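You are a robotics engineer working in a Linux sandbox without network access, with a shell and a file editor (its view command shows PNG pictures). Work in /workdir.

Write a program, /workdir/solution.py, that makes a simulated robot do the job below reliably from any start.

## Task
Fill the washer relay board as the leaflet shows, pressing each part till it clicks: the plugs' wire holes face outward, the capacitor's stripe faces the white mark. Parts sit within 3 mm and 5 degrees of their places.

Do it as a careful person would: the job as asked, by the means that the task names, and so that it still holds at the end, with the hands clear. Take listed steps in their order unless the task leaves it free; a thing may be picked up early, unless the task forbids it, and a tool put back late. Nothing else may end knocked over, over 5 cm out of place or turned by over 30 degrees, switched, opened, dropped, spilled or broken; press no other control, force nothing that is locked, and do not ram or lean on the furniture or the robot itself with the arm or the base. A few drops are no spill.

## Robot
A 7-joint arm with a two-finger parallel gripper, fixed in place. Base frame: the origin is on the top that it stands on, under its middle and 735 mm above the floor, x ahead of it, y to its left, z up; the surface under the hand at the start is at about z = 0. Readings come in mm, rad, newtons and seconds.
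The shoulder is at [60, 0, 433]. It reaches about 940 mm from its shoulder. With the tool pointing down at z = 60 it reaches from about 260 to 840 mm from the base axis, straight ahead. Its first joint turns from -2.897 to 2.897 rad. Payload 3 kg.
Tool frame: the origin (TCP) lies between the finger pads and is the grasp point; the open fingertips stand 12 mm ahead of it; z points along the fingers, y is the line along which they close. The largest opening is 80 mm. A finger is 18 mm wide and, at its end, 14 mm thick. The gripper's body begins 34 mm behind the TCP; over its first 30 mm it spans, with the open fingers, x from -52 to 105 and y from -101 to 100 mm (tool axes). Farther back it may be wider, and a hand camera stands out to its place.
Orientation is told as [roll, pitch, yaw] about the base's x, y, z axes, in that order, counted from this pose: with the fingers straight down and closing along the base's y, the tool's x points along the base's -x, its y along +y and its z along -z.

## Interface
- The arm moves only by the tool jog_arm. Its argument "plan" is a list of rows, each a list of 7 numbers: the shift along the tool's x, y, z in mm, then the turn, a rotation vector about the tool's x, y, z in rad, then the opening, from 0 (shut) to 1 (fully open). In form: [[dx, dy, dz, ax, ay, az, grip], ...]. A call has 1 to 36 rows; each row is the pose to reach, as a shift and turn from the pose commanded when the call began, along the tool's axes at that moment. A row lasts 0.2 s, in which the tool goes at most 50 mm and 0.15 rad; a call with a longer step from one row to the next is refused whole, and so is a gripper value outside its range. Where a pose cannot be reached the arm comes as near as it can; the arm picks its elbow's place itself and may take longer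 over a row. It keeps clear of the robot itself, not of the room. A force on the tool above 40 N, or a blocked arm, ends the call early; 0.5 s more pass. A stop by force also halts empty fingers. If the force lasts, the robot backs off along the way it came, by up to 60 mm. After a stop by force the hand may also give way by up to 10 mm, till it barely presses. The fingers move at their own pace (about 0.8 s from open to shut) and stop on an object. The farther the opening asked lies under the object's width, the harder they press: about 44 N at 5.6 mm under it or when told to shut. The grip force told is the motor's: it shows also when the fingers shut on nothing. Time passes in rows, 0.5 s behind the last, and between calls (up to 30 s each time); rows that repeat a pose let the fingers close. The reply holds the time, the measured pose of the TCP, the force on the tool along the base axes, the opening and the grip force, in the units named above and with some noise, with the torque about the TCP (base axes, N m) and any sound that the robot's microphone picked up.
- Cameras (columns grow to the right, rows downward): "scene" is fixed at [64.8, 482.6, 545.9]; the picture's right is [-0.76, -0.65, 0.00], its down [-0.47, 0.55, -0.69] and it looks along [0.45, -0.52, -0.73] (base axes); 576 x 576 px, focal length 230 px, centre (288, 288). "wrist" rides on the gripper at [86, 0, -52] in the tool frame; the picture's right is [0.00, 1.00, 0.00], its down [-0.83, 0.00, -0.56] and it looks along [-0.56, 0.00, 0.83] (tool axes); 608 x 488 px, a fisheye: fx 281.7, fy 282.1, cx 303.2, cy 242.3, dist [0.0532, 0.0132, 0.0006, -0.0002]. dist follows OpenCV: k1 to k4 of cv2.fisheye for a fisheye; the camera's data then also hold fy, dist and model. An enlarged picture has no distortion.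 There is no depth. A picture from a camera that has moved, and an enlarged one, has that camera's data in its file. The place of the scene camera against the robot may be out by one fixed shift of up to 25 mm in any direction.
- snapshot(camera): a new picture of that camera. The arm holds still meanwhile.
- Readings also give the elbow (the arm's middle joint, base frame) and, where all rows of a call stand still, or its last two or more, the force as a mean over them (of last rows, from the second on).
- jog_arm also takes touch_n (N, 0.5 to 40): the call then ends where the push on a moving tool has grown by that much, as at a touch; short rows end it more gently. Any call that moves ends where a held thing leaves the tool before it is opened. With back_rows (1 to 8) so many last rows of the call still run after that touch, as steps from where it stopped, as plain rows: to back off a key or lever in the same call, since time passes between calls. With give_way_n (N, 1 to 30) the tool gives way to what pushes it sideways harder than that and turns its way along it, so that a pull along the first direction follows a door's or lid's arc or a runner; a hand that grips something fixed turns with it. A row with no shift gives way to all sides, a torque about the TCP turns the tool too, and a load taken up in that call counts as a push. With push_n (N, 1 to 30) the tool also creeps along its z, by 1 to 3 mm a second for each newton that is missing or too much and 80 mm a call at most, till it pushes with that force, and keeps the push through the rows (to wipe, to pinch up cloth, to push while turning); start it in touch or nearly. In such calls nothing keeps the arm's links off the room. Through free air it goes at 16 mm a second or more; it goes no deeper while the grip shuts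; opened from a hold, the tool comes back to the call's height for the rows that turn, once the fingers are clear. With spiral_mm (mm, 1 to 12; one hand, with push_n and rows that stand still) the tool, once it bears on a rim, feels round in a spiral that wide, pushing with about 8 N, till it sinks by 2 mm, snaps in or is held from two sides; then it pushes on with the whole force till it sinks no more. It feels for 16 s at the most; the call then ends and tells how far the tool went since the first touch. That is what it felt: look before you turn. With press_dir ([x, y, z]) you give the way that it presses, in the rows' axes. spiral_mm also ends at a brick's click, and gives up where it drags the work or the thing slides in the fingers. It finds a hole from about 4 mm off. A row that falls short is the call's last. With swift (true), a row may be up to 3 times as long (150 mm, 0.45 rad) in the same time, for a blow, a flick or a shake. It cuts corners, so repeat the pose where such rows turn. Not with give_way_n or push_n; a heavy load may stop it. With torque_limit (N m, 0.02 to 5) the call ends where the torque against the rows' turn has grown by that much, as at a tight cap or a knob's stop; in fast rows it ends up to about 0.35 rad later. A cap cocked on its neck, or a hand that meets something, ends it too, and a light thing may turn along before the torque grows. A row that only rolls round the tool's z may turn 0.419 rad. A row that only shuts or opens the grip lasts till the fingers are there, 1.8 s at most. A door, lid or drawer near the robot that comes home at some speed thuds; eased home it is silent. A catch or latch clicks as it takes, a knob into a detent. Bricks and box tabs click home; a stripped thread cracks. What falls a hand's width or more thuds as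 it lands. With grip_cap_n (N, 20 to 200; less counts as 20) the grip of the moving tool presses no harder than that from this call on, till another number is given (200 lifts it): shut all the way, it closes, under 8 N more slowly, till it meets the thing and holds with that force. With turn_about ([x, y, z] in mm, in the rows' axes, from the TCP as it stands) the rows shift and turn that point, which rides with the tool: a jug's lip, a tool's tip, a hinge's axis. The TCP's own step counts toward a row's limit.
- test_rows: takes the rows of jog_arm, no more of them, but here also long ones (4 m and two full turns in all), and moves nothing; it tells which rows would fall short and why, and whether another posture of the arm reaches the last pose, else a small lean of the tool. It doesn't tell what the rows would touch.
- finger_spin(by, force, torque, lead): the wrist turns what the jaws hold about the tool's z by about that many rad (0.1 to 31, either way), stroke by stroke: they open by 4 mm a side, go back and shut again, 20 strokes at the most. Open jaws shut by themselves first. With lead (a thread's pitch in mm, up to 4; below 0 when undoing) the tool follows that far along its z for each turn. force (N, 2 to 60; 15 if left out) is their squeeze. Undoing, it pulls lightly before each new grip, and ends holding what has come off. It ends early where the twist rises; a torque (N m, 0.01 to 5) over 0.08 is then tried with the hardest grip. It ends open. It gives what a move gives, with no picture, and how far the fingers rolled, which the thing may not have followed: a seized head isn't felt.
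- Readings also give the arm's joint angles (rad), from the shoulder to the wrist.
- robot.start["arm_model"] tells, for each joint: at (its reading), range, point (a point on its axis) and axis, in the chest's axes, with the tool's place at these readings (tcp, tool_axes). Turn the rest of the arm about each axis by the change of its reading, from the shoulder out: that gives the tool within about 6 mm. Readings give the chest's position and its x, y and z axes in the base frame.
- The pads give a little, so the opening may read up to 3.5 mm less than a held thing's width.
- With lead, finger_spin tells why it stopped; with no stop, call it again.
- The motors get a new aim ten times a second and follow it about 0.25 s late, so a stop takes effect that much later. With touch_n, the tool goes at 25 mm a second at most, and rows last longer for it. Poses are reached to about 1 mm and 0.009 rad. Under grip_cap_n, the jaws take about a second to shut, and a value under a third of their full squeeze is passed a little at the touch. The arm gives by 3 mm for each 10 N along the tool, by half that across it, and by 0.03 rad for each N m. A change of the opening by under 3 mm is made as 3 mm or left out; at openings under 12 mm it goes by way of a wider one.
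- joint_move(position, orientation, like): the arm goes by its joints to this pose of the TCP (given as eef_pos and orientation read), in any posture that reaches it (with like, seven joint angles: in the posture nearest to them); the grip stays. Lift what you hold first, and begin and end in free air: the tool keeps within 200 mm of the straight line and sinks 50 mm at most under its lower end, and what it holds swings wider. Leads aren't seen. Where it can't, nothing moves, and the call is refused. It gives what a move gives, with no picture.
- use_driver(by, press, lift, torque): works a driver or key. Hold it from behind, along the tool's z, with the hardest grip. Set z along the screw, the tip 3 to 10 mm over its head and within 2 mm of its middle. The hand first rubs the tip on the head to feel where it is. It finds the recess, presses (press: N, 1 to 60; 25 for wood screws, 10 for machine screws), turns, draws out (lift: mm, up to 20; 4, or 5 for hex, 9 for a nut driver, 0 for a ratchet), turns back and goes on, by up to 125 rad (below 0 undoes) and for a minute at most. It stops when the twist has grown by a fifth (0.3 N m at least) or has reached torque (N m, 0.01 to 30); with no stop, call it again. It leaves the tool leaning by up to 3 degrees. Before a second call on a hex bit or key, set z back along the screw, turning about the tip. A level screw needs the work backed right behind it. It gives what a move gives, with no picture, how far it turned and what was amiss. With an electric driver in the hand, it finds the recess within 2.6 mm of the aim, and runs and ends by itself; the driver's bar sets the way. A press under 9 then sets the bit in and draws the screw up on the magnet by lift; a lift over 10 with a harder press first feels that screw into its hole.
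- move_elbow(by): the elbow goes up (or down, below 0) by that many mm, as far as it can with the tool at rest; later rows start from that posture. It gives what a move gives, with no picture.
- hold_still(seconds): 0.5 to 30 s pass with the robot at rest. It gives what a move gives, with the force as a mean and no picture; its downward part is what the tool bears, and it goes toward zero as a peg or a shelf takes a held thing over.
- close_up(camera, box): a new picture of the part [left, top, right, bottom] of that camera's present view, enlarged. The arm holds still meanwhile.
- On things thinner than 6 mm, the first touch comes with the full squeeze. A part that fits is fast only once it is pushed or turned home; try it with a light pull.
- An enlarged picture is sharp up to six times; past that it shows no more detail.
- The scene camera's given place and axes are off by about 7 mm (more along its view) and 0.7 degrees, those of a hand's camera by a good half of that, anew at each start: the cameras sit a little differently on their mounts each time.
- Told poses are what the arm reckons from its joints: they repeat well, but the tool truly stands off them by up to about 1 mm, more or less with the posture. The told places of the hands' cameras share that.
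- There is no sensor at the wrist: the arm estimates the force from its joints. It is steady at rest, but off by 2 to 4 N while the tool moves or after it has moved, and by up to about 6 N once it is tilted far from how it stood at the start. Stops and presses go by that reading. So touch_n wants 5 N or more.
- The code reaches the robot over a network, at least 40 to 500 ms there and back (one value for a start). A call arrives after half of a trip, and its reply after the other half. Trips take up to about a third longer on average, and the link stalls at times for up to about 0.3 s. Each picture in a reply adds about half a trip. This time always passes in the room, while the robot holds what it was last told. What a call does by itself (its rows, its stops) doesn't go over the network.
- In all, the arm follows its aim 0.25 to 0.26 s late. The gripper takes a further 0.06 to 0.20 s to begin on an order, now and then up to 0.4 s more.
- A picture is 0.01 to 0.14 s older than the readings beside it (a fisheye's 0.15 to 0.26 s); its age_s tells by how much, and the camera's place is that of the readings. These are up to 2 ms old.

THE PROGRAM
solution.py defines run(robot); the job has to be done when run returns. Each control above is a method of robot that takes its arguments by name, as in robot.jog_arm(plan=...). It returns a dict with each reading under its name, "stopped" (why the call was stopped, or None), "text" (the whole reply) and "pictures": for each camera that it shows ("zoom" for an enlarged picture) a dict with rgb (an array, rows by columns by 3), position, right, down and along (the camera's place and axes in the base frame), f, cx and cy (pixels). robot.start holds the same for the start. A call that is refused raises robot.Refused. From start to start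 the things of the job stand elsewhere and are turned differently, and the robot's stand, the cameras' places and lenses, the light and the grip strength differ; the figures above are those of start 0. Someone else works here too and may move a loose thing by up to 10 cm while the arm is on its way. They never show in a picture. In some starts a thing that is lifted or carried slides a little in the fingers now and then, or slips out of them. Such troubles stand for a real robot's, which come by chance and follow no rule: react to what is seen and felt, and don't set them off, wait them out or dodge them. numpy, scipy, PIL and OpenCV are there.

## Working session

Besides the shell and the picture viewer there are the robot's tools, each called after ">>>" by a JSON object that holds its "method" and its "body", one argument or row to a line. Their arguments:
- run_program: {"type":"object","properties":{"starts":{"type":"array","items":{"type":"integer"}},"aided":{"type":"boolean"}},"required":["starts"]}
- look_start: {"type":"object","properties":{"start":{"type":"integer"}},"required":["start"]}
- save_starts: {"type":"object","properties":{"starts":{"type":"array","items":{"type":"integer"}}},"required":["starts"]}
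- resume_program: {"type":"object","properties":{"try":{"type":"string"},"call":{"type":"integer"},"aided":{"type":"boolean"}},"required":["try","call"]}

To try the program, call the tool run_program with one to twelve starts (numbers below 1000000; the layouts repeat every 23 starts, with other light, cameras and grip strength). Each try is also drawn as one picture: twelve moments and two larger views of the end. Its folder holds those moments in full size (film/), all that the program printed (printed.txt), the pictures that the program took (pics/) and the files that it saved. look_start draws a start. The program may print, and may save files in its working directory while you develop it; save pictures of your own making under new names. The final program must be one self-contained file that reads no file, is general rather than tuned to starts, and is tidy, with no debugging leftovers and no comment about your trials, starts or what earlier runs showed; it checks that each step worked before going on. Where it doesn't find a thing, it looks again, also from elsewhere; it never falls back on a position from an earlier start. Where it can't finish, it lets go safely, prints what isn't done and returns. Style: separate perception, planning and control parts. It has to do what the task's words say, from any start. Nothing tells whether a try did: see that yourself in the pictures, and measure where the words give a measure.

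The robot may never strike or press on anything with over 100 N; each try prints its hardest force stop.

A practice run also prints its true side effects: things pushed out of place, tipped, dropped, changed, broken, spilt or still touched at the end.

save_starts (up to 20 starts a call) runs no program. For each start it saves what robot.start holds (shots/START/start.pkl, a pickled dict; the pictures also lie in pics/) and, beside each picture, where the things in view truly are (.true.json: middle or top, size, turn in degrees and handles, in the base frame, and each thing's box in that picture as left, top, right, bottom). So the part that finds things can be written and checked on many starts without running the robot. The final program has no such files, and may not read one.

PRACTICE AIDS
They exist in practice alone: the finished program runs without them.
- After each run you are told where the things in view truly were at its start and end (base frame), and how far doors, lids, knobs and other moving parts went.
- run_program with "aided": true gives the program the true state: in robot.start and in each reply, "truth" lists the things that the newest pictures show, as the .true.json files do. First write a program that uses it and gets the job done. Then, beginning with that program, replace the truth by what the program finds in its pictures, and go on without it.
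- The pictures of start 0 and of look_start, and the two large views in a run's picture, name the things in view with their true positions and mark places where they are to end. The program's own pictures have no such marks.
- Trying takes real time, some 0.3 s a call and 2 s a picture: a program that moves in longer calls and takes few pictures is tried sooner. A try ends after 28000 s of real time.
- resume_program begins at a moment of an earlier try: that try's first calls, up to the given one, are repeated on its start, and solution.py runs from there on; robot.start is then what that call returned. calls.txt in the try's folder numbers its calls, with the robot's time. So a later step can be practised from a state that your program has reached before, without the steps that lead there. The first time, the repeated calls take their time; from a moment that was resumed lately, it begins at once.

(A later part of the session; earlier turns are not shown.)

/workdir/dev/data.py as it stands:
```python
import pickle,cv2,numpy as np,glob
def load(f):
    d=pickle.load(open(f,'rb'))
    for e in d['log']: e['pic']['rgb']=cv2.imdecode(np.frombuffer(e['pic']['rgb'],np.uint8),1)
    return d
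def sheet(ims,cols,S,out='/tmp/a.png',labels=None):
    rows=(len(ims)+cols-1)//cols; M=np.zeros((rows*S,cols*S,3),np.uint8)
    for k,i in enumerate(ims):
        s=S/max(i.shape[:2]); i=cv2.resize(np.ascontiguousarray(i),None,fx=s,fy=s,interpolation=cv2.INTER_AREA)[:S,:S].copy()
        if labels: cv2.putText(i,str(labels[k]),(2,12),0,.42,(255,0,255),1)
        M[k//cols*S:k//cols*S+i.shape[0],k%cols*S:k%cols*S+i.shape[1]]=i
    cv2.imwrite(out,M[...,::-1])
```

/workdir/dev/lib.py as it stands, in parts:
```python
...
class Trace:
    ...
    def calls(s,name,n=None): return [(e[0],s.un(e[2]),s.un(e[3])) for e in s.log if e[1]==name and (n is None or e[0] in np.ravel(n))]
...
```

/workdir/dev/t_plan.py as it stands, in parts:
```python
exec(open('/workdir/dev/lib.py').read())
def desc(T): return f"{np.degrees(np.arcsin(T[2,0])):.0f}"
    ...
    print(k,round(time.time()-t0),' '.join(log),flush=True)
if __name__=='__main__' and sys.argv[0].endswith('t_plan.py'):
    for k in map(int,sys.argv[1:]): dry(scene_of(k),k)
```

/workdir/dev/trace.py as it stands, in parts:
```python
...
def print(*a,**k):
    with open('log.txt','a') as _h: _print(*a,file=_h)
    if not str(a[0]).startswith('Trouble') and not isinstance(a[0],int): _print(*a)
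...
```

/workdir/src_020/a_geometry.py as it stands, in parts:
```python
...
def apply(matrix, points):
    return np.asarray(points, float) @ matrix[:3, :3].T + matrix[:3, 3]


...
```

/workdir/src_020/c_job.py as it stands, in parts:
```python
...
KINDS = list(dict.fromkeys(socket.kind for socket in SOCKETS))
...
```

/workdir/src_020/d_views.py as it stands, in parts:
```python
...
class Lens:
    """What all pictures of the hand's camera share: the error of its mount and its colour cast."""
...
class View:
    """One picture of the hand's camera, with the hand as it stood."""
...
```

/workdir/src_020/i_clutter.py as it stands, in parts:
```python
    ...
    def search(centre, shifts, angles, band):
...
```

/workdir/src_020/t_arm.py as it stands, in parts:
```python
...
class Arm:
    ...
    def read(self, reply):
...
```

```bash
cd /workdir; p(){ echo "#### $1 $2"; sed -n "$2p" runs/020_start$1/log.txt | cut -c1-170; }; p 207 30,50; p 208 12,18; p 208 62,74; p 213 115,123; p 213 168,175; p 210 50,62; p 215 57,68; p 215 158,166;  p 215 199,214
```

```text
#### 207 30,50
115 read_shape heat sink v[115]/115 0.76 (97.1 272.5 17.0) tilt 90 yaw -151.9 
121 read_shape heat sink v[115, 121]/121 0.78 (97.3 272.9 17.0) tilt 90 yaw -151.9 [4s]
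121 inspect heat sink SURE 2/2 0.78 (97.3 272.9 17.0) tilt 90 yaw -151.9 | true heat sink d(-0.7 0.9 -0.0) tilt 90 yaw -152.0
125 read_shape transformer 0.03 [4s]
129 read_shape transformer 0.11 
129 inspect transformer LOST unsure 0/2 0.85 (61.5 307.4 23.1) tilt 0 yaw 135.1 | true heat sink d(-36.5 35.4 6.1) tilt 90 yaw -152.0
133 read_shape cube relay v[133]/133 0.68 (-14.4 310.5 11.6) tilt 9 yaw 42.9 [4s]
139 read_shape cube relay v[133]/139 0.79 (-14.3 310.8 11.7) tilt 11 yaw 45.0 [29s]
143 read_shape cube relay v[133]/143 0.71 (-14.3 310.7 11.6) tilt 10 yaw 43.6 [33s]
151 read_shape cube relay v[151]/151 0.64 (-14.5 312.8 7.4) tilt 91 yaw 47.9 [23s]
151 inspect cube relay LOST unsure 1/4 0.79 (-14.3 310.8 11.7) tilt 169 yaw 45.0 | true white ter d(14.7 12.8 4.7) tilt 90 yaw -137.0
157 read_shape cube relay v[157]/157 0.77 (-11.1 332.2 11.1) tilt 0 yaw 25.6 
161 read_shape cube relay v[157, 161]/161 0.80 (-11.2 332.6 9.7) tilt 0 yaw 24.8 
161 inspect cube relay SURE 2/2 0.80 (-11.2 332.6 9.7) tilt 180 yaw 24.8 | true cube rela d(-1.2 0.6 -1.3) tilt 180 yaw -154.0
165 read_shape white plug v[165]/165 0.82 (-29.2 299.1 6.6) tilt 90 yaw 43.5 
169 read_shape white plug v[165, 169]/169 0.81 (-29.7 299.1 6.0) tilt 90 yaw 43.3 [9s]
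169 inspect white plug SURE 2/2 0.81 (-29.7 299.1 6.0) tilt 90 yaw -136.7 | true white ter d(-0.7 1.1 -1.0) tilt 90 yaw -137.0
173 read_shape buzzer v[173]/173 0.81 (101.2 351.2 9.4) tilt 11 yaw 0.0 
178 read_shape buzzer v[173, 178]/178 0.63 (100.1 351.0 6.8) tilt 0 yaw -0.3 [4s]
178 inspect buzzer SURE 2/2 0.63 (100.1 351.0 6.8) tilt 0 yaw -0.3 | true round buz d(-0.9 1.0 -1.2) tilt 0 yaw -19.0
184 read_shape cube relay v[184]/184 0.83 (153.0 307.3 8.1) tilt 90 yaw 158.2 
#### 208 12,18
75 read_shape heater relay v[71, 75]/75 0.94 (416.7 -145.6 16.2) tilt 90 yaw 98.9 [7s]
75 inspect heater relay SURE 2/2 0.94 (416.7 -145.6 16.2) tilt 90 yaw 98.9 | true heater re d(-1.3 0.4 0.2) tilt 90 yaw -81.0
78 read_shape red plug 0.00 
81 read_shape red plug 0.02 
81 inspect red plug LOST unsure 0/2 0.89 (409.9 -97.0 15.5) tilt 90 yaw 21.8 | true cube rela d(40.9 -22.0 -1.5) tilt 90 yaw 39.0
84 read_shape cube relay v[84]/84 0.77 (369.0 -75.1 16.6) tilt 90 yaw 128.8 
87 read_shape cube relay v[84, 87]/87 0.82 (369.1 -75.0 17.2) tilt 90 yaw 38.9 
#### 208 62,74
212 relocate white plug 0.56 d(0.4 -0.3 -0.0) 0.2 
220 locate_held white plug 0.63 d(-0.1 -0.0 -0.2)(-0.0 0.4 0.0) | true white ter d(-0.0 0.2 0.3) tilt 90 yaw -132.0 
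222     jog_arm {'touch_n': 6} [361.7, 344.0, 19.1] F [2.8, -1.2, 1.4] w 17.4 row 6: the force on the tool changed by as much as was asked  
225 plan_move == - heat sink SET tilt 0>0 open 42 to (133 573 28) [8s]
232 relocate heat sink 0.37 d(1.2 0.1 0.0) 5.7 
Trouble: the heat sink isn't as it was.
233     jog_arm {'touch_n': 20} [-76.0, 329.9, 96.4] F [0.3, 1.0, -1.3] w 42.4   
233 go_look NO WAY to (208 117 27) from (1.468 0.459 0.246 2.651 -1.187 0.115 0.890) w 42.4 hand 14 arm 47
237 fit_board 0.71 (-0.0 -0.3 0.3)(0.1 -0.2 -0.0) 
237 measure_board stroke-> (-0,-0,-0.0)
240 read_shape white plug v[240]/240 0.79 (364.7 340.1 6.5) tilt 90 yaw 48.3 
244 read_shape white plug v[240, 244]/244 0.79 (364.7 340.1 6.5) tilt 90 yaw 48.5 
244 orient white plug 0.00 2.62 
#### 213 115,123
391     jog_arm {'touch_n': 29.0} [353.5, 127.7, 41.0] F [-5.9, 2.5, 26.8] w 27.3  snap 
391 press -0.4 off (0.4 -0.1)
394 plan_move == HS heat sink FIT tilt 0>0 open 30 to (329 172 42) 
399 relocate heat sink 0.87 d(-0.2 -5.1 -0.0) 0.5 
Trouble: the heat sink isn't as it was.
400     jog_arm {'touch_n': 20} [144.5, 356.3, 81.2] F [-2.2, -0.1, 0.6] w 30.4   
406 fit_board 0.71 (2.3 -0.4 -0.9)(0.1 -0.0 -0.2) 
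406 measure_board stroke-> (13,94,-15.6)
409 read_shape heat sink v[409]/409 0.52 (145.4 350.7 22.0) tilt 0 yaw 29.4 [4s]
#### 213 168,175
552 press -0.6 off (0.3 0.2)
555 plan_move == F1 fuse carrier SET tilt -30>47 open 39 to (395 -55 26) 
560 relocate fuse carrier 0.77 d(-0.3 -4.2 -0.0) 3.9 
Trouble: the fuse carrier isn't as it was.
561     jog_arm {'touch_n': 20} [391.5, -58.8, 68.9] F [-2.2, -0.1, 1.8] w 39.2   
567 fit_board 0.48 (-3.0 0.7 2.5)(0.7 2.2 0.3) 
567 measure_board stroke-> (11,94,-15.3)
571 read_shape fuse carrier v[571]/571 0.88 (391.7 -55.7 14.6) tilt 90 yaw -2.3 
#### 210 50,62
212 inspect cube relay SURE 2/2 0.78 (105.9 261.8 20.6) tilt 0 yaw -45.5 | true cube rela d(-0.1 -0.2 0.6) tilt 0 yaw 135.0
212 plan_slide [(-108, 45, 40, '28'), (0, -80, 70, '-14')] grief 18.6 [55s]
212 plan_move == - heater relay SET tilt 0>0 open 39 to (359 -289 24) [4s]
217 relocate heater relay 0.91 d(-0.2 -0.3 -0.0) 0.4 
220 gripped heater relay w 0.0 expect 22.0..25.5 FAIL 
Trouble: the fingers didn't close on the heater relay as they should.
223     jog_arm {'touch_n': 20} [461.3, -190.3, 92.4] F [0.0, 1.6, -0.1] w 38.9   
229 fit_board 0.71 (0.1 -0.1 0.0)(-0.0 -0.1 0.0) 
229 measure_board stroke-> (0,-0,0.0)
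232 read_shape heater relay v[232]/232 0.79 (474.1 -201.7 6.6) tilt 90 yaw 44.3 
236 read_shape heater relay v[232, 236]/236 0.92 (474.6 -201.8 6.4) tilt 90 yaw 41.8 
236 inspect heater relay SURE 2/2 0.92 (474.6 -201.8 6.4) tilt 90 yaw -138.2
236 plan_slide [(-108, 45, 30, '28'), (-108, 45, 10, '-14'), (0, -80, 70, '-14')] grief 18.6 [44s]
#### 215 57,68
218 read_shape cube relay v[214, 218]/218 0.86 (246.6 -338.3 16.5) tilt 90 yaw 96.4 
218 inspect cube relay SURE 2/2 0.86 (246.6 -338.3 16.5) tilt 90 yaw 6.4 | true cube rela d(-0.4 -1.3 -0.5) tilt 90 yaw 7.0
218 plan_move == C1 capacitor SET tilt 46>-31 open 32 to (57 -398 26) 
223 relocate capacitor 0.82 d(0.1 0.6 -0.0) 0.4 
225     jog_arm {'touch_n': 9.0} [145.8, -306.1, 27.6] F [0.9, -1.0, 1.0] w 31.9 row 6: the force on the tool changed by as much as was asked  
Trouble: the fingers met something on their way to the capacitor.
227     jog_arm {'touch_n': 20} [145.8, -305.3, 101.0] F [1.4, -0.3, -1.6] w 31.9   
233 fit_board 0.70 (0.3 0.0 -0.4)(0.1 -0.2 0.0) 
233 measure_board stroke-> (0,0,0.0)
237 read_shape capacitor v[237]/237 0.80 (153.3 -306.1 18.0) tilt 90 yaw 106.9 
241 read_shape capacitor v[237, 241]/241 0.79 (153.4 -305.8 18.0) tilt 90 yaw 105.9 
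241 inspect capacitor SURE 2/2 0.79 (153.4 -305.8 18.0) tilt 90 yaw 105.9
#### 215 158,166
541     jog_arm {'touch_n': 29.0} [268.3, -138.9, 42.0] F [1.7, 0.4, 1.6] w 15.9 ow 12: the force on the tool changed by as much as was asked snap 
541 press 0.4 off (0.4 -0.2)
544 plan_move == K1 cube relay SET tilt 0>0 open 40 to (470 79 23) [5s]
550 relocate cube relay 0.08 d(4.0 -2.7 0.0) 0.0 
Trouble: the cube relay isn't as it was.
551     jog_arm {'touch_n': 20} [211.7, 230.7, 95.3] F [0.9, 1.3, -1.9] w 40.0   
552     jog_arm {'touch_n': 20} [212.3, 230.5, 115.3] F [1.7, 1.3, -2.2] w 40.0   
555 fit_board 0.70 (0.1 -0.6 -0.5)(0.0 -0.2 0.0) 
555 measure_board stroke-> (-0,0,0.0)
#### 215 199,214
682 read_shape cube relay v[676, 682]/682 0.83 (47.6 -396.7 11.6) tilt 0 yaw 36.3 
682 inspect cube relay SURE 2/2 0.83 (47.6 -396.7 11.6) tilt 0 yaw -143.7
682 plan_move == K2 cube relay FIT tilt 0>0 open 33 to (228 -94 42) 
686 relocate cube relay 0.87 d(-0.3 -0.1 -0.0) 0.1 
691     joint_move {} [213.4, -290.3, 70.3] F [1.0, 0.2, -0.8] w 0.0 the held thing left the tool  
Trouble: the arm didn't get there (the held thing left the tool; the commanded pose is now the measured one).
696 fit_board 0.73 (-0.1 -0.6 -0.3)(0.0 -0.3 0.0) 
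696 measure_board stroke-> (-1,0,0.1)
714 scan cube r:0.59(227 -100) cube r:0.83(231 -302) cube r:0.61(227 -145)
717 read_shape cube relay v[717]/717 0.83 (230.9 -301.4 20.4) tilt 0 yaw 152.7 
721 read_shape cube relay v[717, 721]/721 0.84 (230.5 -301.9 19.4) tilt 0 yaw 153.6 
721 inspect cube relay SURE 2/2 0.84 (230.5 -301.9 19.4) tilt 90 yaw 173.8 | true cube rela d(0.5 -0.9 0.4) tilt 90 yaw -172.0
721 plan_move == K2 cube relay SET tilt -30>47 open 33 to (431 25 18) 
726 relocate cube relay 0.95 d(0.0 -0.3 0.0) 0.2 
735 locate_held cube relay 0.78 d(-0.1 -0.0 -0.1)(-0.0 1.2 -0.0) | true cube rela d(0.1 -0.1 0.6) tilt 13 yaw 60.0 
743 read_shape cube relay v[743]/743 0.80 (438.1 21.2 11.5) tilt 0 yaw 60.9 
```

```bash
cd /workdir; p(){ echo "#### $1 $2"; sed -n "$2p" runs/020_start$1/log.txt | cut -c1-230; }; p 217 178,187; grep -h -B1 -A2 "push_n" runs/020_*/log.txt | cut -c1-200 | head -70; grep -h " press " runs/020_*/log.txt | wc -l
```

```text
#### 217 178,187
614 plan_move == BZ buzzer FIT tilt 0>0 open 30 to (228 -287 42) 
618 relocate buzzer 0.89 d(-0.1 -0.2 0.0) 0.0 
626 locate_held buzzer 0.71 d(-0.2 -0.0 -0.2)(0.0 1.1 -0.0) | true round buz d(-1.6 0.5 -0.1) tilt 0 yaw 145.0 
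627 fit_board 0.78 (-0.3 0.4 0.5)(-0.0 0.1 -0.0) 
630     jog_arm {'touch_n': 8.0} [229.7, -286.9, 46.6] F [-1.1, -1.2, 0.2] w 14.0 row 8: the force on the tool changed by as much as was asked  
631     jog_arm {'push_n': 28} [228.2, -286.7, 39.3] F [-5.5, -1.3, 10.5] w 14.0 in row 4: it sank and bears again, or is held from two sides snap [-1.4, -0.1, -7.0]
631 press -2.9 off (-0.7 0.0)
632     jog_arm {} [228.2, -286.8, 39.6] F [-3.0, -1.1, -1.0] w 14.0 sed its limit at 40 N (the readings are from after the stop)  
634 plan_move == J3 blue plug SET tilt 46>-31 open 37 to (41 -416 18) [6s]
641 relocate blue plug 0.83 d(-0.0 0.9 0.0) 0.1 
957     jog_arm {'touch_n': 8.0} [309.6, -0.4, 45.9] F [0.4, 0.4, 0.4] w 22.6 row 6: the force on the tool changed by as much as was asked  
958     jog_arm {'push_n': 28} [309.5, -1.2, 42.3] F [0.7, -0.9, 6.8] w 22.6 in row 4: it sank and bears again, or is held from two sides snap [0.1, -0.7, -3.6]
958 press 0.9 off (-0.0 -0.6)
961 plan_move == J2 white plug SET tilt 14>14 open 39 to (255 369 18) [3s]
--
489     jog_arm {'touch_n': 8.0} [351.9, 127.6, 45.9] F [0.2, -0.2, 0.5] w 27.4 row 8: the force on the tool changed by as much as was asked  
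490     jog_arm {'push_n': 28} [352.1, 127.5, 42.6] F [0.5, 0.0, 0.8] w 27.4 in row 4: it sank and bears again, or is held from two sides snap [0.0, -0.1, -3.4]
490 press -0.2 off (0.3 -0.4)
493 plan_move == HS heat sink SET tilt -30>47 open 42 to (122 386 27) [4s]
--
831     jog_arm {'touch_n': 8.0} [281.8, 90.9, 45.9] F [0.8, -0.2, 1.6] w 12.2 row 7: the force on the tool changed by as much as was asked  
832     jog_arm {'push_n': 28} [281.4, 89.8, 42.3] F [1.0, 0.9, 1.0] w 12.2 in row 4: it sank and bears again, or is held from two sides snap [-0.2, -0.8, -0.9]
832 press -0.3 off (0.1 -1.0)
835 plan_move == J2 white plug SET tilt 46>-31 open 32 to (184 396 27) 
--
581     jog_arm {'touch_n': 8.0} [353.4, 1.3, 46.1] F [-0.9, 0.5, 1.9] w 18.3 row 8: the force on the tool changed by as much as was asked  
582     jog_arm {'push_n': 28} [353.2, 2.5, 42.7] F [-1.0, 0.9, 0.0] w 18.5 in row 4: it sank and bears again, or is held from two sides snap [0.0, 1.2, -3.0]
582 press 0.7 off (-0.2 0.8)
585 plan_move == K2 cube relay SET tilt 0>0 open 39 to (327 253 18) 
--
868     jog_arm {'touch_n': 8.0} [235.3, -73.5, 47.6] F [-0.8, -1.5, 0.5] w 22.4 row 8: the force on the tool changed by as much as was asked  
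869     jog_arm {'push_n': 28} [235.0, -73.3, 44.3] F [-4.1, -1.8, 3.2] w 22.4 in row 4: it sank and bears again, or is held from two sides snap [-0.4, 0.3, -3.3]
869 press -0.1 off (-0.5 0.9)
872 plan_move == J2 white plug SET tilt 0>0 open 33 to (390 233 16) 
--
944     jog_arm {'touch_n': 8.0} [267.3, -37.3, 45.2] F [-0.5, 1.6, 1.8] w 17.4 row 7: the force on the tool changed by as much as was asked  
945     jog_arm {'push_n': 28} [266.3, -36.3, 41.7] F [1.4, -1.4, 0.7] w 17.4 in row 4: it sank and bears again, or is held from two sides snap [-1.0, 0.9, -1.0]
945 press 0.1 off (-0.7 0.6)
948 plan_move == J1 red plug SET tilt 0>0 open 27 to (155 -254 25) [3s]
--
642     jog_arm {'touch_n': 8.0} [366.5, 106.5, 45.2] F [-0.1, -0.1, 1.2] w 15.9 row 9: the force on the tool changed by as much as was asked  
643     jog_arm {'push_n': 28} [365.2, 106.6, 42.2] F [1.1, 3.0, 2.9] w 15.9 in row 4: it sank and bears again, or is held from two sides snap [-1.2, -0.1, -1.2]
643 press 0.2 off (-1.1 0.3)
646 plan_move == K1 cube relay FIT tilt 0>0 open 33 to (276 148 42) 
--
863     jog_arm {'touch_n': 8.0} [244.1, 124.9, 47.6] F [1.5, 1.2, 1.5] w 24.3 row 7: the force on the tool changed by as much as was asked  
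864     jog_arm {'push_n': 28} [244.0, 125.0, 44.3] F [0.0, 1.9, 3.8] w 24.3 in row 4: it sank and bears again, or is held from two sides snap [-0.2, 0.2, -3.2]
864 press 1.4 off (-0.1 -0.3)
867 plan_move == BZ buzzer SET tilt -26>43 open 30 to (209 418 17) 
--
910     jog_arm {'touch_n': 8.0} [368.5, 43.8, 45.7] F [0.7, 2.7, 2.4] w 14.0 row 8: the force on the tool changed by as much as was asked  
911     jog_arm {'push_n': 28} [366.7, 43.5, 41.9] F [1.5, 0.9, 3.8] w 14.0 in row 4: it sank and bears again, or is held from two sides snap [-1.5, -0.5, -1.4]
911 press -0.5 off (-1.6 -0.9)
914 plan_move == J3 blue plug SET tilt -30>47 open 37 to (328 -187 16) 
--
251     jog_arm {'touch_n': 8.0} [269.9, -96.4, 49.5] F [0.9, 0.1, 2.8] w 18.1 row 7: the force on the tool changed by as much as was asked  
252     jog_arm {'push_n': 28} [268.0, -96.2, 45.6] F [1.5, 2.0, 1.6] w 18.1 in row 4: it sank and bears again, or is held from two sides snap [-1.2, -0.2, -1.0]
252 press 0.4 off (-1.3 0.0)
255 plan_move == T1 transformer SET tilt 0>0 open 55 to (440 109 29) [13s]
--
348     jog_arm {'touch_n': 8.0} [268.5, -189.6, 45.3] F [0.3, 0.9, 2.2] w 27.3 row 6: the force on the tool changed by as much as was asked  
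349     jog_arm {'push_n': 28} [267.8, -189.1, 41.7] F [-0.4, 1.4, 6.1] w 27.3 in row 4: it sank and bears again, or is held from two sides snap [-0.7, 0.4, -1.1]
349 press 0.6 off (-0.1 0.7)
352 plan_move == HS heat sink SET tilt 28>28 open 45 to (440 169 26) [12s]
--
446     jog_arm {'touch_n': 8.0} [230.2, -49.6, 46.0] F [2.0, -0.8, 0.4] w 18.3 row 8: the force on the tool changed by as much as was asked  
447     jog_arm {'push_n': 28} [229.9, -49.5, 42.6] F [1.7, 0.2, -0.1] w 18.3 in row 4: it sank and bears again, or is held from two sides snap [-0.5, 0.3, -0.7]
447 press 0.9 off (0.4 -0.0)
450 plan_move == K2 cube relay SET tilt 40>40 open 34 to (440 169 18) [11s]
--
658     jog_arm {'touch_n': 8.0} [187.6, -45.2, 48.4] F [1.5, -0.5, 2.4] w 24.1 row 6: the force on the tool changed by as much as was asked  
659     jog_arm {'push_n': 28} [188.9, -46.2, 44.9] F [-0.3, 0.1, 1.4] w 24.1 in row 4: it sank and bears again, or is held from two sides snap [1.0, -1.2, -1.2]
659 press 0.6 off (1.4 -0.8)
662 plan_move == BZ buzzer SET tilt -27>-27 open 30 to (380 109 22) [4s]
--
756     jog_arm {'touch_n': 8.0} [187.5, -185.0, 44.6] F [0.1, 0.2, 1.8] w 12.2 row 8: the force on the tool changed by as much as was asked  
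757     jog_arm {'push_n': 28} [187.4, -185.4, 42.2] F [1.4, 1.1, 1.8] w 12.2 in row 4: it sank and bears again, or is held from two sides snap [-0.3, 0.2, -1.0]
757 press 1.3 off (-0.0 0.8)
760 plan_move == J2 white plug SET tilt 0>0 open 33 to (386 139 16) [7s]
--
144
```

```bash
cd /workdir; grep -h -E "stroke->|plan_slide|touch_n': 37" runs/020_start207/log.txt runs/020_start210/log.txt runs/020_start229/log.txt | cut -c1-170; grep -h "locate_held" runs/020_*/log.txt | awk '{print}' | python3 -c "
import sys,re
for l in sys.stdin:
    m=re.search(r'd\(([^)]*)\)\(([^)]*)\)',l); d=[float(x) for x in m[1].split()]; r=[float(x) for x in m[2].split()]; s=float(re.search(r' (\d\.\d\d) d',l)[1])
    if abs(r[1])>3 or max(map(abs,d))>2.5 or s<.55: print(l[:150].rstrip())
"
```

```text
207 plan_slide [(-108, 45, 40, '28'), (0, -80, 30, '-14')] grief 18.5 [30s]
313 plan_slide [(-108, 45, 40, '28'), (0, -80, 30, '-14')] grief 18.5 [39s]
318     jog_arm {'touch_n': 37.0} [216.0, 175.4, 27.5] F [-11.0, 15.5, 0.3] w 0.0   
324 measure_board stroke-> (39,-2,-0.8)
344 plan_slide [(0, -80, 30, '-14')] grief 15.7 [18s]
351     jog_arm {'touch_n': 37.0} [229.9, 2.6, 18.0] F [-7.6, -7.6, 5.2] w 0.0   
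357 measure_board stroke-> (40,26,-1.9)
357 plan_slide [(315, 80, 20, '0'), (-335, 0, 30, '14'), (0, -80, 20, '0')] grief 8.6 [32s]
363     jog_arm {'touch_n': 37.0} [558.9, -111.1, 17.1] F [6.6, 5.8, 1.2] w 0.0   
370 measure_board stroke-> (40,17,-3.5)
370 plan_slide [(-335, 0, 30, '14'), (0, -80, 20, '0')] grief 9.9 [26s]
376     jog_arm {'touch_n': 37.0} [74.2, 304.9, 22.8] F [-4.0, 8.3, 12.3] w 0.0   
382 measure_board stroke-> (40,17,-3.5)
382 plan_slide [(-335, 0, 20, '14'), (280, 80, 30, '0'), (0, -80, 40, '-14')] grief 9.9 [19s]
388     jog_arm {'touch_n': 37.0} [66.6, 312.9, 22.7] F [-6.7, 6.5, 15.7] w 0.0   
394 measure_board stroke-> (40,17,-3.5)
394 plan_slide [(0, -80, 20, '-14'), (315, 80, 30, '0'), (0, -80, 20, '-14')] grief 9.9 [24s]
398     jog_arm {'touch_n': 37.0} [233.0, 10.2, 18.0] F [-10.0, -7.9, 6.0] w 0.0   
403 measure_board stroke-> (42,34,-5.7)
403 plan_slide [(315, 80, 20, '0'), (0, -80, 20, '-14')] grief 5.0 [35s]
409     jog_arm {'touch_n': 37.0} [553.8, -123.3, 17.5] F [8.1, 8.7, 2.9] w 0.0   
416 measure_board stroke-> (41,25,-7.2)
416 plan_slide [(-315, -80, 20, '-26'), (280, 80, 70, '0'), (-315, -80, 60, '0')] grief 6.2 [20s]
443 plan_slide [(-315, -80, 20, '-26'), (280, 80, 60, '0'), (-315, -80, 50, '0')] grief 6.2 [7s]
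449     jog_arm {'touch_n': 37.0} [30.3, 282.0, 18.5] F [-11.5, -9.3, 4.5] w 0.0   
455 measure_board stroke-> (42,33,-8.5)
455 plan_slide [(-315, -80, 20, '-14')] grief 4.1 [19s]
460     jog_arm {'touch_n': 37.0} [42.3, 293.3, 18.2] F [-8.8, -7.4, 6.0] w 0.0   
466 measure_board stroke-> (44,41,-10.0)
466 plan_slide [] grief 1.6 [3s]
1102 plan_slide [(108, 0, 40, '0'), (-70, 80, 60, '0')] grief 7.4 [13s]
1107     jog_arm {'touch_n': 37.0} [354.8, 8.8, 24.6] F [9.7, -12.3, -0.3] w 0.0   
1112 measure_board stroke-> (7,49,-10.1)
1112 plan_slide [(-70, 80, 60, '0')] grief 6.2 
1116     jog_arm {'touch_n': 37.0} [265.8, 193.1, 16.5] F [13.0, 9.4, 4.0] w 0.0   
1121 measure_board stroke-> (3,0,-3.2)
1121 plan_slide [] grief 0.2 
212 plan_slide [(-108, 45, 40, '28'), (0, -80, 70, '-14')] grief 18.6 [55s]
229 measure_board stroke-> (0,-0,0.0)
236 plan_slide [(-108, 45, 30, '28'), (-108, 45, 10, '-14'), (0, -80, 70, '-14')] grief 18.6 [44s]
348 plan_slide [(-108, 45, 30, '28'), (-108, 45, 10, '-14'), (0, -80, 70, '-14')] grief 18.6 [27s]
353     jog_arm {'touch_n': 37.0} [209.5, 181.6, 27.4] F [-9.1, 13.5, -1.1] w 0.0   
359 measure_board stroke-> (29,-1,-0.6)
369 plan_slide [(-108, 45, 10, '-14'), (0, -80, 70, '-14')] grief 16.9 [29s]
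375     jog_arm {'touch_n': 37.0} [220.2, 180.2, 26.4] F [-8.5, 14.0, 0.6] w 0.0   
380 measure_board stroke-> (37,-1,-0.8)
380 plan_slide [(315, 80, 20, '0'), (210, -80, 30, '0'), (0, -80, 60, '-14')] grief 15.9 [36s]
385     jog_arm {'touch_n': 37.0} [540.8, -123.3, 16.3] F [7.9, 8.1, 0.6] w 0.0   
391 measure_board stroke-> (37,-11,-2.3)
391 plan_slide [(210, -80, 30, '0'), (0, -80, 60, '-14')] grief 17.2 [29s]
395     jog_arm {'touch_n': 37.0} [361.9, -151.2, 15.8] F [-9.4, -8.9, 3.8] w 0.0   
400 measure_board stroke-> (37,6,0.4)
400 plan_slide [(0, -80, 60, '-14'), (315, 80, 70, '-14'), (-280, -80, 50, '38')] grief 14.8 [17s]
405     jog_arm {'touch_n': 37.0} [255.6, 29.0, 18.0] F [-9.9, -6.0, 6.9] w 0.0   
410 measure_board stroke-> (41,63,-3.4)
410 plan_slide [(-315, -80, 10, '-14')] grief 1.1 [5s]
415     jog_arm {'touch_n': 37.0} [38.5, 284.2, 17.5] F [-7.9, -6.0, 2.0] w 0.0   
421 measure_board stroke-> (41,67,-4.1)
421 plan_slide [] grief 0.3 
678 measure_board stroke-> (42,66,-4.1)
1072 plan_slide [(0, 80, 40, '0'), (-70, 80, 30, '0'), (108, 0, 30, '0')] grief 8.9 [15s]
1077     jog_arm {'touch_n': 37.0} [361.4, 146.5, 16.4] F [19.3, 16.3, -1.4] w 0.0   
1084 measure_board stroke-> (41,34,-1.8)
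1084 plan_slide [(-70, 80, 30, '0'), (108, 0, 40, '0')] grief 5.7 [15s]
1088     jog_arm {'touch_n': 37.0} [293.0, 174.7, 16.0] F [16.1, 10.6, 0.2] w 0.0   
1093 measure_board stroke-> (41,14,1.4)
1093 plan_slide [(108, 0, 40, '0')] grief 4.5 [10s]
1097     jog_arm {'touch_n': 37.0} [345.2, 2.5, 24.9] F [13.3, -10.7, -3.5] w 0.0   
1102 measure_board stroke-> (2,12,1.2)
1102 plan_slide [] grief 0.6 
603 measure_board stroke-> (-0,-1,0.0)
710 plan_slide [(-70, -80, 90, '-26')] grief 15.3 [6s]
719     jog_arm {'touch_n': 37.0} [218.3, 264.7, 17.8] F [-21.8, -1.9, 3.8] w 0.0   
732 measure_board stroke-> (7,66,-10.0)
732 plan_slide [] grief 0.2 
962 plan_slide [(-105, 80, 80, '0')] grief 8.1 [7s]
967     jog_arm {'touch_n': 37.0} [328.9, 288.2, 16.4] F [15.5, -1.8, 2.4] w 0.0   
973 measure_board stroke-> (1,8,-1.1)
973 plan_slide [] grief 0.1 
221 locate_held red plug 0.46 d(-0.0 0.0 -0.0)(-0.0 -0.1 0.0) | true red termi d(1.1 0.7 -0.3) tilt 90 yaw 77.0
276 locate_held cube relay 0.80 d(0.3 -0.1 1.4)(0.0 4.4 -0.1) | true cube rela d(-1.4 3.0 1.1) tilt 13 yaw -172.0
681 locate_held heat sink 0.22 d(0.2 0.2 0.9)(0.1 0.6 0.0) | true heat sink d(-0.4 0.7 -0.8) tilt 0 yaw 125.0
728 locate_held cube relay 0.41 d(0.1 -0.0 0.1)(0.0 -0.1 -0.0) | true cube rela d(0.5 1.8 -1.1) tilt 180 yaw 145.0
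755 locate_held cube relay 0.82 d(-0.0 -0.1 0.2)(-0.0 -5.1 -0.0) | true cube rela d(-1.5 1.4 -0.6) tilt 103 yaw -64.0
783 locate_held cube relay 0.65 d(-4.0 -0.1 5.1)(-0.0 3.7 -0.0) | true cube rela d(0.2 -0.1 -1.6) tilt 17 yaw 145.0
977 locate_held white plug 0.29 d(-0.0 -0.1 -0.0)(-0.0 0.0 -0.0) | true white ter d(-0.1 2.3 -0.5) tilt 90 yaw -166.0
1017 locate_held white plug 0.80 d(-0.8 -0.1 1.4)(0.0 5.9 -0.0) | true white ter d(0.1 -0.4 0.2) tilt 13 yaw 45.0
275 locate_held heat sink 0.48 d(-0.0 0.3 -0.1)(0.1 0.9 -0.1) | true heat sink d(-1.6 0.2 0.7) tilt 113 yaw -126.0
295 locate_held capacitor 0.42 d(0.0 -0.0 0.0)(-0.0 -0.0 0.0) | true can capac d(-0.2 0.8 0.2) tilt 90 yaw 101.0
626 locate_held cube relay 0.73 d(-0.2 0.1 1.8)(0.0 5.7 0.0) | true cube rela d(-1.1 0.1 -0.7) tilt 13 yaw -96.0
751 locate_held buzzer 0.68 d(-0.2 -0.0 -0.1)(0.0 4.1 0.0) | true round buz d(-0.5 -0.1 0.1) tilt 0 yaw 126.0
903 locate_held red plug 0.90 d(0.2 0.1 0.2)(0.0 5.3 0.1) | true red termi d(-0.1 0.2 -0.7) tilt 14 yaw -21.0
217 locate_held capacitor 0.33 d(0.0 0.0 0.0)(0.0 -0.0 -0.0) | true can capac d(-0.4 0.0 0.5) tilt 90 yaw 60.0
441 locate_held heat sink 0.48 d(-2.1 0.0 0.2)(0.1 -0.5 -0.0) | true heat sink d(-2.4 -3.3 1.1) tilt 87 yaw -31.0
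550 locate_held cube relay 0.70 d(1.1 0.1 1.2)(0.0 9.4 0.0) | true cube rela d(0.3 -1.5 1.4) tilt 17 yaw 6.0
598 locate_held cube relay 0.53 d(0.0 0.1 -0.9)(0.0 -0.7 0.0) | true cube rela d(0.3 0.4 0.8) tilt 90 yaw -175.0
629 locate_held cube relay 0.75 d(1.1 0.1 -0.7)(-0.0 5.4 0.0) | true cube rela d(0.1 0.6 3.1) tilt 13 yaw -174.0
679 locate_held cube relay 0.66 d(-1.0 0.0 2.2)(-0.0 8.2 0.0) | true cube rela d(0.8 0.4 -2.0) tilt 17 yaw 138.0
838 locate_held blue plug 0.75 d(2.1 0.1 0.2)(-0.1 10.4 0.1) | true blue term d(0.6 -2.0 2.4) tilt 17 yaw 14.0
985 locate_held red plug 0.73 d(0.3 0.1 0.4)(0.0 4.9 0.0) | true red termi d(0.3 -0.5 -0.5) tilt 13 yaw 107.0
286 locate_held cube relay 0.62 d(0.2 -0.1 -1.9)(-0.1 10.1 0.0) | true cube rela d(-1.0 0.0 -0.8) tilt 102 yaw 135.0
613 locate_held heat sink 0.77 d(-0.0 -0.1 0.0)(-0.0 9.9 -0.1) | true heat sink d(-0.6 0.2 0.7) tilt 17 yaw 55.0
780 locate_held cube relay 0.77 d(-1.6 0.0 2.6)(0.0 8.2 0.0) | true cube rela d(0.4 -0.6 -2.1) tilt 17 yaw 53.0
880 locate_held buzzer 0.88 d(0.2 -0.1 0.4)(-0.0 5.5 -0.0) | true round buz d(0.2 -0.4 -0.4) tilt 23 yaw 66.0
365 locate_held heat sink 0.22 d(-0.9 0.0 0.2)(0.0 -0.4 -0.0) | true heat sink d(0.9 -0.5 -0.5) tilt 55 yaw 53.0
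462 locate_held cube relay 0.37 d(-2.0 -0.0 -0.1)(0.0 -14.8 -0.0) | true cube rela d(0.7 -1.1 -1.2) tilt 90 yaw -156.0
491 locate_held cube relay 0.80 d(-1.1 -0.1 1.7)(-0.0 5.6 -0.0) | true cube rela d(0.6 0.2 -0.7) tilt 13 yaw -156.0
576 locate_held cube relay 0.77 d(0.2 -0.1 1.4)(-0.0 10.7 -0.1) | true cube rela d(-0.6 1.0 0.5) tilt 17 yaw -147.0
703 locate_held buzzer 0.64 d(0.0 0.1 0.0)(0.0 4.3 0.0) | true round buz d(1.0 -0.6 0.4) tilt 0 yaw 32.0
360 locate_held heater relay 0.60 d(-1.0 -0.1 0.2)(0.0 -4.9 -0.0) | true heater re d(0.5 0.1 -0.2) tilt 13 yaw -180.0
521 locate_held cube relay 0.81 d(0.2 -0.0 1.3)(-0.0 4.0 -0.0) | true cube rela d(1.7 0.0 1.4) tilt 13 yaw 72.0
824 locate_held red plug 0.72 d(-1.8 -0.1 3.3)(-0.0 9.1 -0.0) | true red termi d(-0.2 -1.3 -0.4) tilt 17 yaw -3.0
327 locate_held transformer 0.47 d(0.1 -0.0 0.1)(0.0 1.3 -0.1) | true small tra d(-0.2 -0.7 1.7) tilt 0 yaw 88.0
371 locate_held heater relay 0.57 d(-4.8 -0.0 6.3)(-0.0 8.8 -0.0) | true heater re d(-0.6 -3.1 -7.0) tilt 90 yaw -90.0
477 locate_held heat sink 0.12 d(0.0 -0.0 0.0)(-0.0 5.4 0.0) | true heat sink d(-0.2 -0.9 0.2) tilt 90 yaw 91.0
584 locate_held cube relay 0.42 d(-0.1 0.0 -1.2)(0.0 9.5 -0.0) | true cube rela d(-2.0 -1.2 -1.3) tilt 88 yaw -156.0
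785 locate_held cube relay 0.67 d(-1.4 -0.1 -0.4)(-0.0 -5.6 -0.0) | true cube rela d(0.2 0.1 2.0) tilt 13 yaw -26.0
811 locate_held cube relay 0.83 d(-0.1 0.0 2.7)(0.0 0.8 -0.0) | true cube rela d(-0.9 -0.4 0.5) tilt 0 yaw -90.0
1052 locate_held white plug 0.50 d(0.1 -0.1 0.1)(0.0 -19.8 -0.0) | true white ter d(-0.4 0.0 -0.3) tilt 0 yaw -90.0
250 locate_held transformer 0.52 d(-0.1 -0.0 -0.1)(-0.1 4.3 0.0) | true small tra d(-0.8 0.3 2.0) tilt 0 yaw -161.0
422 locate_held cube relay 0.42 d(-0.1 0.0 -0.2)(-0.0 0.5 0.0) | true cube rela d(0.1 1.2 1.2) tilt 90 yaw -166.0
457 locate_held cube relay 0.71 d(-0.2 0.1 0.7)(0.0 6.0 0.0) | true cube rela d(0.8 0.5 0.8) tilt 13 yaw 164.0
536 locate_held cube relay 0.75 d(0.2 -0.1 0.2)(-0.0 4.3 -0.1) | true cube rela d(0.5 -0.3 1.6) tilt 13 yaw -48.0
678 locate_held white plug 0.47 d(-0.2 0.0 -0.3)(-0.0 -0.0 0.0) | true white ter d(-0.4 0.5 0.4) tilt 0 yaw -87.0
241 locate_held capacitor 0.69 d(-0.0 0.1 0.0)(0.0 -5.1 0.0) | true can capac d(0.2 0.2 -0.4) tilt 0 yaw -90.0
263 locate_held transformer 0.54 d(-0.2 -0.2 -0.1)(-0.0 0.4 0.0) | true small tra d(-0.3 0.4 1.0) tilt 0 yaw -90.0
420 locate_held heat sink 0.81 d(0.0 0.1 -0.0)(0.0 9.9 0.0) | true heat sink d(0.6 0.3 0.0) tilt 17 yaw 126.0
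652 locate_held blue plug 0.84 d(-0.2 0.1 -0.1)(0.0 -3.3 0.0) | true blue term d(0.4 0.7 0.1) tilt 13 yaw 123.0
701 locate_held white plug 0.39 d(0.0 -0.1 0.0)(-0.0 -0.0 0.0) | true white ter d(-0.3 -0.4 -0.1) tilt 90 yaw -10.0
409 locate_held heat sink 0.36 d(0.1 -0.2 -1.8)(-0.1 -0.5 -0.2) | true heat sink d(1.3 -0.2 1.4) tilt 0 yaw 0.0
576 locate_held fuse carrier 0.81 d(-3.0 0.1 3.0)(-0.1 3.3 0.1) | true fuse carr d(0.4 0.4 -2.1) tilt 17 yaw 152.0
828 locate_held red plug 0.65 d(0.1 0.0 0.2)(0.0 4.4 0.0) | true red termi d(-0.7 0.8 1.8) tilt 21 yaw 26.0
860 locate_held red plug 0.81 d(-0.1 -0.2 -0.2)(-0.0 -4.1 -0.0) | true red termi d(0.6 0.5 -0.1) tilt 0 yaw -90.0
940 locate_held red plug 0.80 d(1.1 0.1 1.0)(0.0 -3.5 0.0) | true red termi d(1.0 0.1 0.4) tilt 1 yaw -90.0
949 locate_held red plug 0.78 d(-0.0 -0.0 4.0)(0.0 1.2 -0.0) | true red termi d(0.0 0.4 0.4) tilt 3 yaw -90.0
185 locate_held capacitor 0.65 d(-1.0 -0.1 0.2)(0.0 -4.7 -0.0) | true can capac d(0.2 -1.0 -1.1) tilt 90 yaw -17.0
336 locate_held heat sink 0.36 d(0.1 -0.1 -0.9)(-0.1 9.7 0.0) | true heat sink d(0.1 -0.3 0.2) tilt 87 yaw -139.0
505 locate_held cube relay 0.81 d(-0.1 -0.1 0.8)(-0.0 5.0 -0.1) | true cube rela d(-0.3 0.6 0.2) tilt 13 yaw -64.0
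682 locate_held white plug 0.67 d(-1.8 -0.0 0.4)(-0.0 -8.1 0.0) | true white ter d(1.8 0.8 1.0) tilt 17 yaw 110.0
391 locate_held cube relay 0.54 d(-0.0 -0.2 0.0)(-0.0 -0.9 -0.1) | true cube rela d(1.0 -0.3 2.0) tilt 17 yaw 82.0
515 locate_held cube relay 0.71 d(-0.7 -0.0 1.3)(0.0 4.7 -0.0) | true cube rela d(1.3 -0.3 0.3) tilt 14 yaw 68.0
629 locate_held fuse carrier 0.44 d(0.1 0.0 0.2)(-0.0 0.2 0.0) | true fuse carr d(-0.3 -0.4 0.4) tilt 90 yaw -179.0
658 locate_held fuse carrier 0.77 d(-2.0 -0.0 2.1)(0.0 4.2 -0.0) | true fuse carr d(1.0 -0.4 -1.6) tilt 13 yaw 61.0
```

```bash
cd /workdir; export OMP_NUM_THREADS=1 OPENBLAS_NUM_THREADS=1; cat > dev/mkheld.py <<'E'
exec(open('/workdir/dev/lib.py').read())
import re
D=[]
for r in sorted(glob.glob('/workdir/runs/020_*')):
    T=Trace(r); L={}
    lines=open(r+'/log.txt').read().split('\n'); last=''
    for l in lines:
        if 'plan_move' in l: last=l
        m=re.match(r'(\d+) locate_held .*true .* d\(([^)]*)\) tilt (\d+) yaw (\S+)',l)
        if m: L[int(m[1])]=(np.array(m[2].split(),float),int(m[3]),float(m[4]),'FIT' in last)
    for n,a,res in T.calls('locate_held'):
        if n in L:
            k,v,prior=a; d,tilt,yaw,fit=L[n]
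            vd={x:y for x,y in vars(v).items() if x not in('lens','layers')}; vd['lensv']=(v.lens.error,v.lens.balance)
            D.append(dict(run=r[-3:],n=n,kind=KINDS.index(k),view=vd,prior=prior,res=res[0],score=res[1],true=apply(v.tool,res[0][:3,3])-d,tilt=tilt,yaw=yaw,fit=fit))
pickle.dump(D,open('/workdir/data/held.pkl','wb')); print(len(D))
E
python3 dev/mkheld.py; cat > dev/t_held2.py <<'E'
exec(open('/workdir/dev/lib.py').read())
D=pickle.load(open('/workdir/data/held.pkl','rb'))
def view_of(e):
    v=View.__new__(View); vars(v).update(e['view']); v.lens=Lens(); v.lens.error,v.lens.balance=e['view']['lensv']; return v
def err(e,H):
    T=e['view']['tool']@H; return (T[:3,3]-e['true'])@e['view']['tool'][:3,:3], np.degrees(np.arccos(np.clip(T[2,2],-1,1)))-e['tilt']
def report(name,Hs):
    for fit in (True,False):
        E=[err(e,H) for e,H in zip(D,Hs) if e['fit']==fit]; P=np.array([x[0] for x in E]); A=np.array([x[1] for x in E])
        print(name,'FIT' if fit else 'SET',len(E),'rms',np.sqrt((P**2).mean(0)).round(2),'max',np.abs(P).max(0).round(1),'tilt rms %.1f'%np.sqrt((A**2).mean()),'>3:',(np.abs(A)>3).sum(),'>6:',(np.abs(A)>6).sum(),'max %.0f'%np.abs(A).max(),flush=True)
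if __name__=='__main__' and sys.argv[0].endswith('t_held2.py'):
    report('prior',[e['prior'] for e in D]); report('run',[e['res'] for e in D])
    for e in D:
        a,b=err(e,e['prior']),err(e,e['res'])
        if abs(a[1])>3 or abs(b[1])>3 or np.abs(a[0]).max()>3 or np.abs(b[0]).max()>3: print(e['run'],e['n'],KINDS[e['kind']].name[:8],'FIT' if e['fit'] else 'SET',e['tilt'],'prior',a[0].round(1),round(a[1]),'est',b[0].round(1),round(b[1]),'%.2f'%e['score'])
E
python3 dev/t_held2.py
```

```text
330
prior FIT 147 rms [0.76 0.46 0.95] max [2.1 1.3 4.4] tilt rms 0.4 >3: 0 >6: 0 max 3
prior SET 183 rms [1.15 0.47 0.9 ] max [5.8 1.3 3.8] tilt rms 2.3 >3: 3 >6: 2 max 28
run FIT 147 rms [0.72 0.49 0.79] max [2.  1.4 1.9] tilt rms 1.0 >3: 4 >6: 0 max 5
run SET 183 rms [1.15 0.5  0.92] max [4.7 1.5 6. ] tilt rms 4.0 >3: 38 >6: 15 max 28
207 276 cube rel SET 13 prior [ 2.6 -0.9  0.2] 0 est [ 3.  -0.9  1.6] -4 0.80
207 654 heat sin SET 13 prior [ 3.1  0.1 -1.8] 0 est [1.2 0.3 0.3] 0 0.74
207 755 cube rel SET 103 prior [ 2.  -0.7 -0.6] 0 est [ 1.9 -0.7 -0.5] -5 0.82
207 783 cube rel SET 17 prior [ 3.   0.  -3.8] 0 est [-1.  -0.   1.3] -3 0.65
207 1017 white pl SET 13 prior [ 1.2  0.3 -1.2] 0 est [0.4 0.2 0.1] -6 0.80
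208 626 cube rel SET 13 prior [ 0.5 -0.1 -0.5] 0 est [ 0.2 -0.   1.3] -6 0.73
208 751 buzzer FIT 0 prior [-0.3 -0.1  0. ] 0 est [-0.5 -0.2 -0.1] 4 0.68
208 903 red plug SET 14 prior [-0.8  0.   0.1] -1 est [-0.6  0.2  0.4] -6 0.90
209 441 heat sin SET 87 prior [ 5.8  0.4 -2.2] 3 est [ 3.7  0.4 -2.1] 4 0.48
209 550 cube rel SET 17 prior [ 1.  -0.2 -1. ] 0 est [ 2.1 -0.1  0.2] -9 0.70
209 629 cube rel SET 13 prior [ 1.5  0.1 -1. ] 0 est [ 2.7  0.2 -1.7] -5 0.75
209 679 cube rel SET 17 prior [ 0.1  0.3 -0.2] 0 est [-0.9  0.3  2. ] -8 0.66
209 838 blue plu SET 17 prior [ 1.1 -0.2 -0.3] 0 est [ 3.2 -0.1 -0.1] -10 0.75
209 985 red plug SET 13 prior [-0.5  0.5  0. ] 0 est [-0.3  0.6  0.5] -5 0.73
210 286 cube rel SET 102 prior [-0.9 -0.6  2.7] 11 est [-0.7 -0.7  0.8] 1 0.62
210 613 heat sin SET 17 prior [ 0.1  0.3 -0.9] 0 est [ 0.1  0.2 -0.9] -10 0.77
210 780 cube rel SET 17 prior [ 0.5  0.2 -0.6] 0 est [-1.1  0.2  1.9] -8 0.77
210 880 buzzer SET 23 prior [-0.2  0.1  0.2] -2 est [ 0.1 -0.   0.6] -8 0.88
211 365 heat sin SET 55 prior [ 0.6 -1.   0.2] 28 est [-0.3 -1.   0.4] 28 0.22
211 462 cube rel SET 90 prior [0.5 0.8 0.4] 0 est [-1.6  0.8  0.3] 14 0.37
211 491 cube rel SET 13 prior [ 0.6  0.7 -1.3] 0 est [-0.6  0.6  0.4] -6 0.80
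211 576 cube rel SET 17 prior [ 0.9  0.1 -0.9] 0 est [1.2 0.  0.5] -11 0.77
211 703 buzzer FIT 0 prior [ 1.   0.5 -0.4] 0 est [ 1.   0.6 -0.4] 4 0.64
213 360 heater r SET 13 prior [ 1.  -0.4 -0. ] 0 est [ 0.  -0.5  0.2] -5 0.60
213 521 cube rel SET 13 prior [ 1.9 -0.5 -1.1] 0 est [ 2.1 -0.5  0.2] -4 0.81
213 824 red plug SET 17 prior [ 2.4  0.2 -2. ] 0 est [0.6 0.1 1.2] -9 0.72
215 371 heater r SET 90 prior [ 0.1 -0.6 -0.3] 0 est [-4.7 -0.6  6. ] 0 0.57
215 477 heat sin SET 90 prior [-0.6  0.7 -0.2] 0 est [-0.6  0.7 -0.2] -5 0.12
215 785 cube rel SET 13 prior [ 0.2  0.3 -1.3] 0 est [-1.1  0.2 -1.6] -6 0.67
215 811 cube rel FIT 0 prior [-0.8  0.4 -3.2] 0 est [-0.9  0.4 -0.5] 1 0.83
215 861 fuse car FIT 1 prior [-0.7 -0.2 -3.3] -1 est [ 0.3 -0.2 -1.1] -1 0.90
215 1052 white pl SET 0 prior [0.  0.3 0.3] 0 est [0.2 0.2 0.4] 20 0.50
216 250 transfor SET 0 prior [-0.2  0.9 -1.9] 0 est [-0.3  0.8 -2. ] 4 0.52
216 457 cube rel SET 13 prior [ 1.3  0.6 -0.7] 0 est [ 1.1  0.6 -0. ] -6 0.71
216 536 cube rel SET 13 prior [ 0.9 -0.4 -1.4] 0 est [ 1.1 -0.6 -1.2] -4 0.75
217 241 capacito FIT 0 prior [-0.2  0.1  0.4] 0 est [-0.2  0.2  0.4] 5 0.69
217 420 heat sin SET 17 prior [0.4 0.  0.5] 0 est [0.5 0.1 0.5] -10 0.81
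217 652 blue plu SET 13 prior [-0.5  0.3  0.4] 0 est [-0.7  0.4  0.3] -3 0.84
218 576 fuse car SET 17 prior [ 1.9  0.1 -1.2] 0 est [-1.2  0.2  1.8] -3 0.81
218 828 red plug SET 21 prior [ 1.9 -0.3 -0.8] 0 est [ 2.  -0.3 -0.6] -4 0.65
218 860 red plug FIT 0 prior [ 0.7 -0.3  0. ] 0 est [ 0.6 -0.5 -0.2] 4 0.81
218 949 red plug FIT 3 prior [-0.2 -0.4 -4.4] -3 est [-0.2 -0.4 -0.4] -2 0.78
219 185 capacito SET 90 prior [-0.4 -0.2  0.3] 0 est [-1.4 -0.4  0.5] 5 0.65
219 336 heat sin SET 87 prior [-0.1  0.3  0.7] 3 est [-0.   0.3 -0.2] 3 0.36
219 505 cube rel SET 13 prior [ 0.7  0.1 -0.5] 0 est [ 0.6 -0.   0.4] -5 0.81
219 682 white pl SET 17 prior [-0.4  0.2 -0.2] 0 est [-2.2  0.1  0.2] -9 0.67
229 515 cube rel SET 14 prior [ 1.8 -0.2 -0.5] -1 est [ 1.1 -0.2  0.8] -6 0.71
229 658 fuse car SET 13 prior [ 1.6 -0.1 -0.3] 0 est [-0.4 -0.1  1.9] -4 0.77
```

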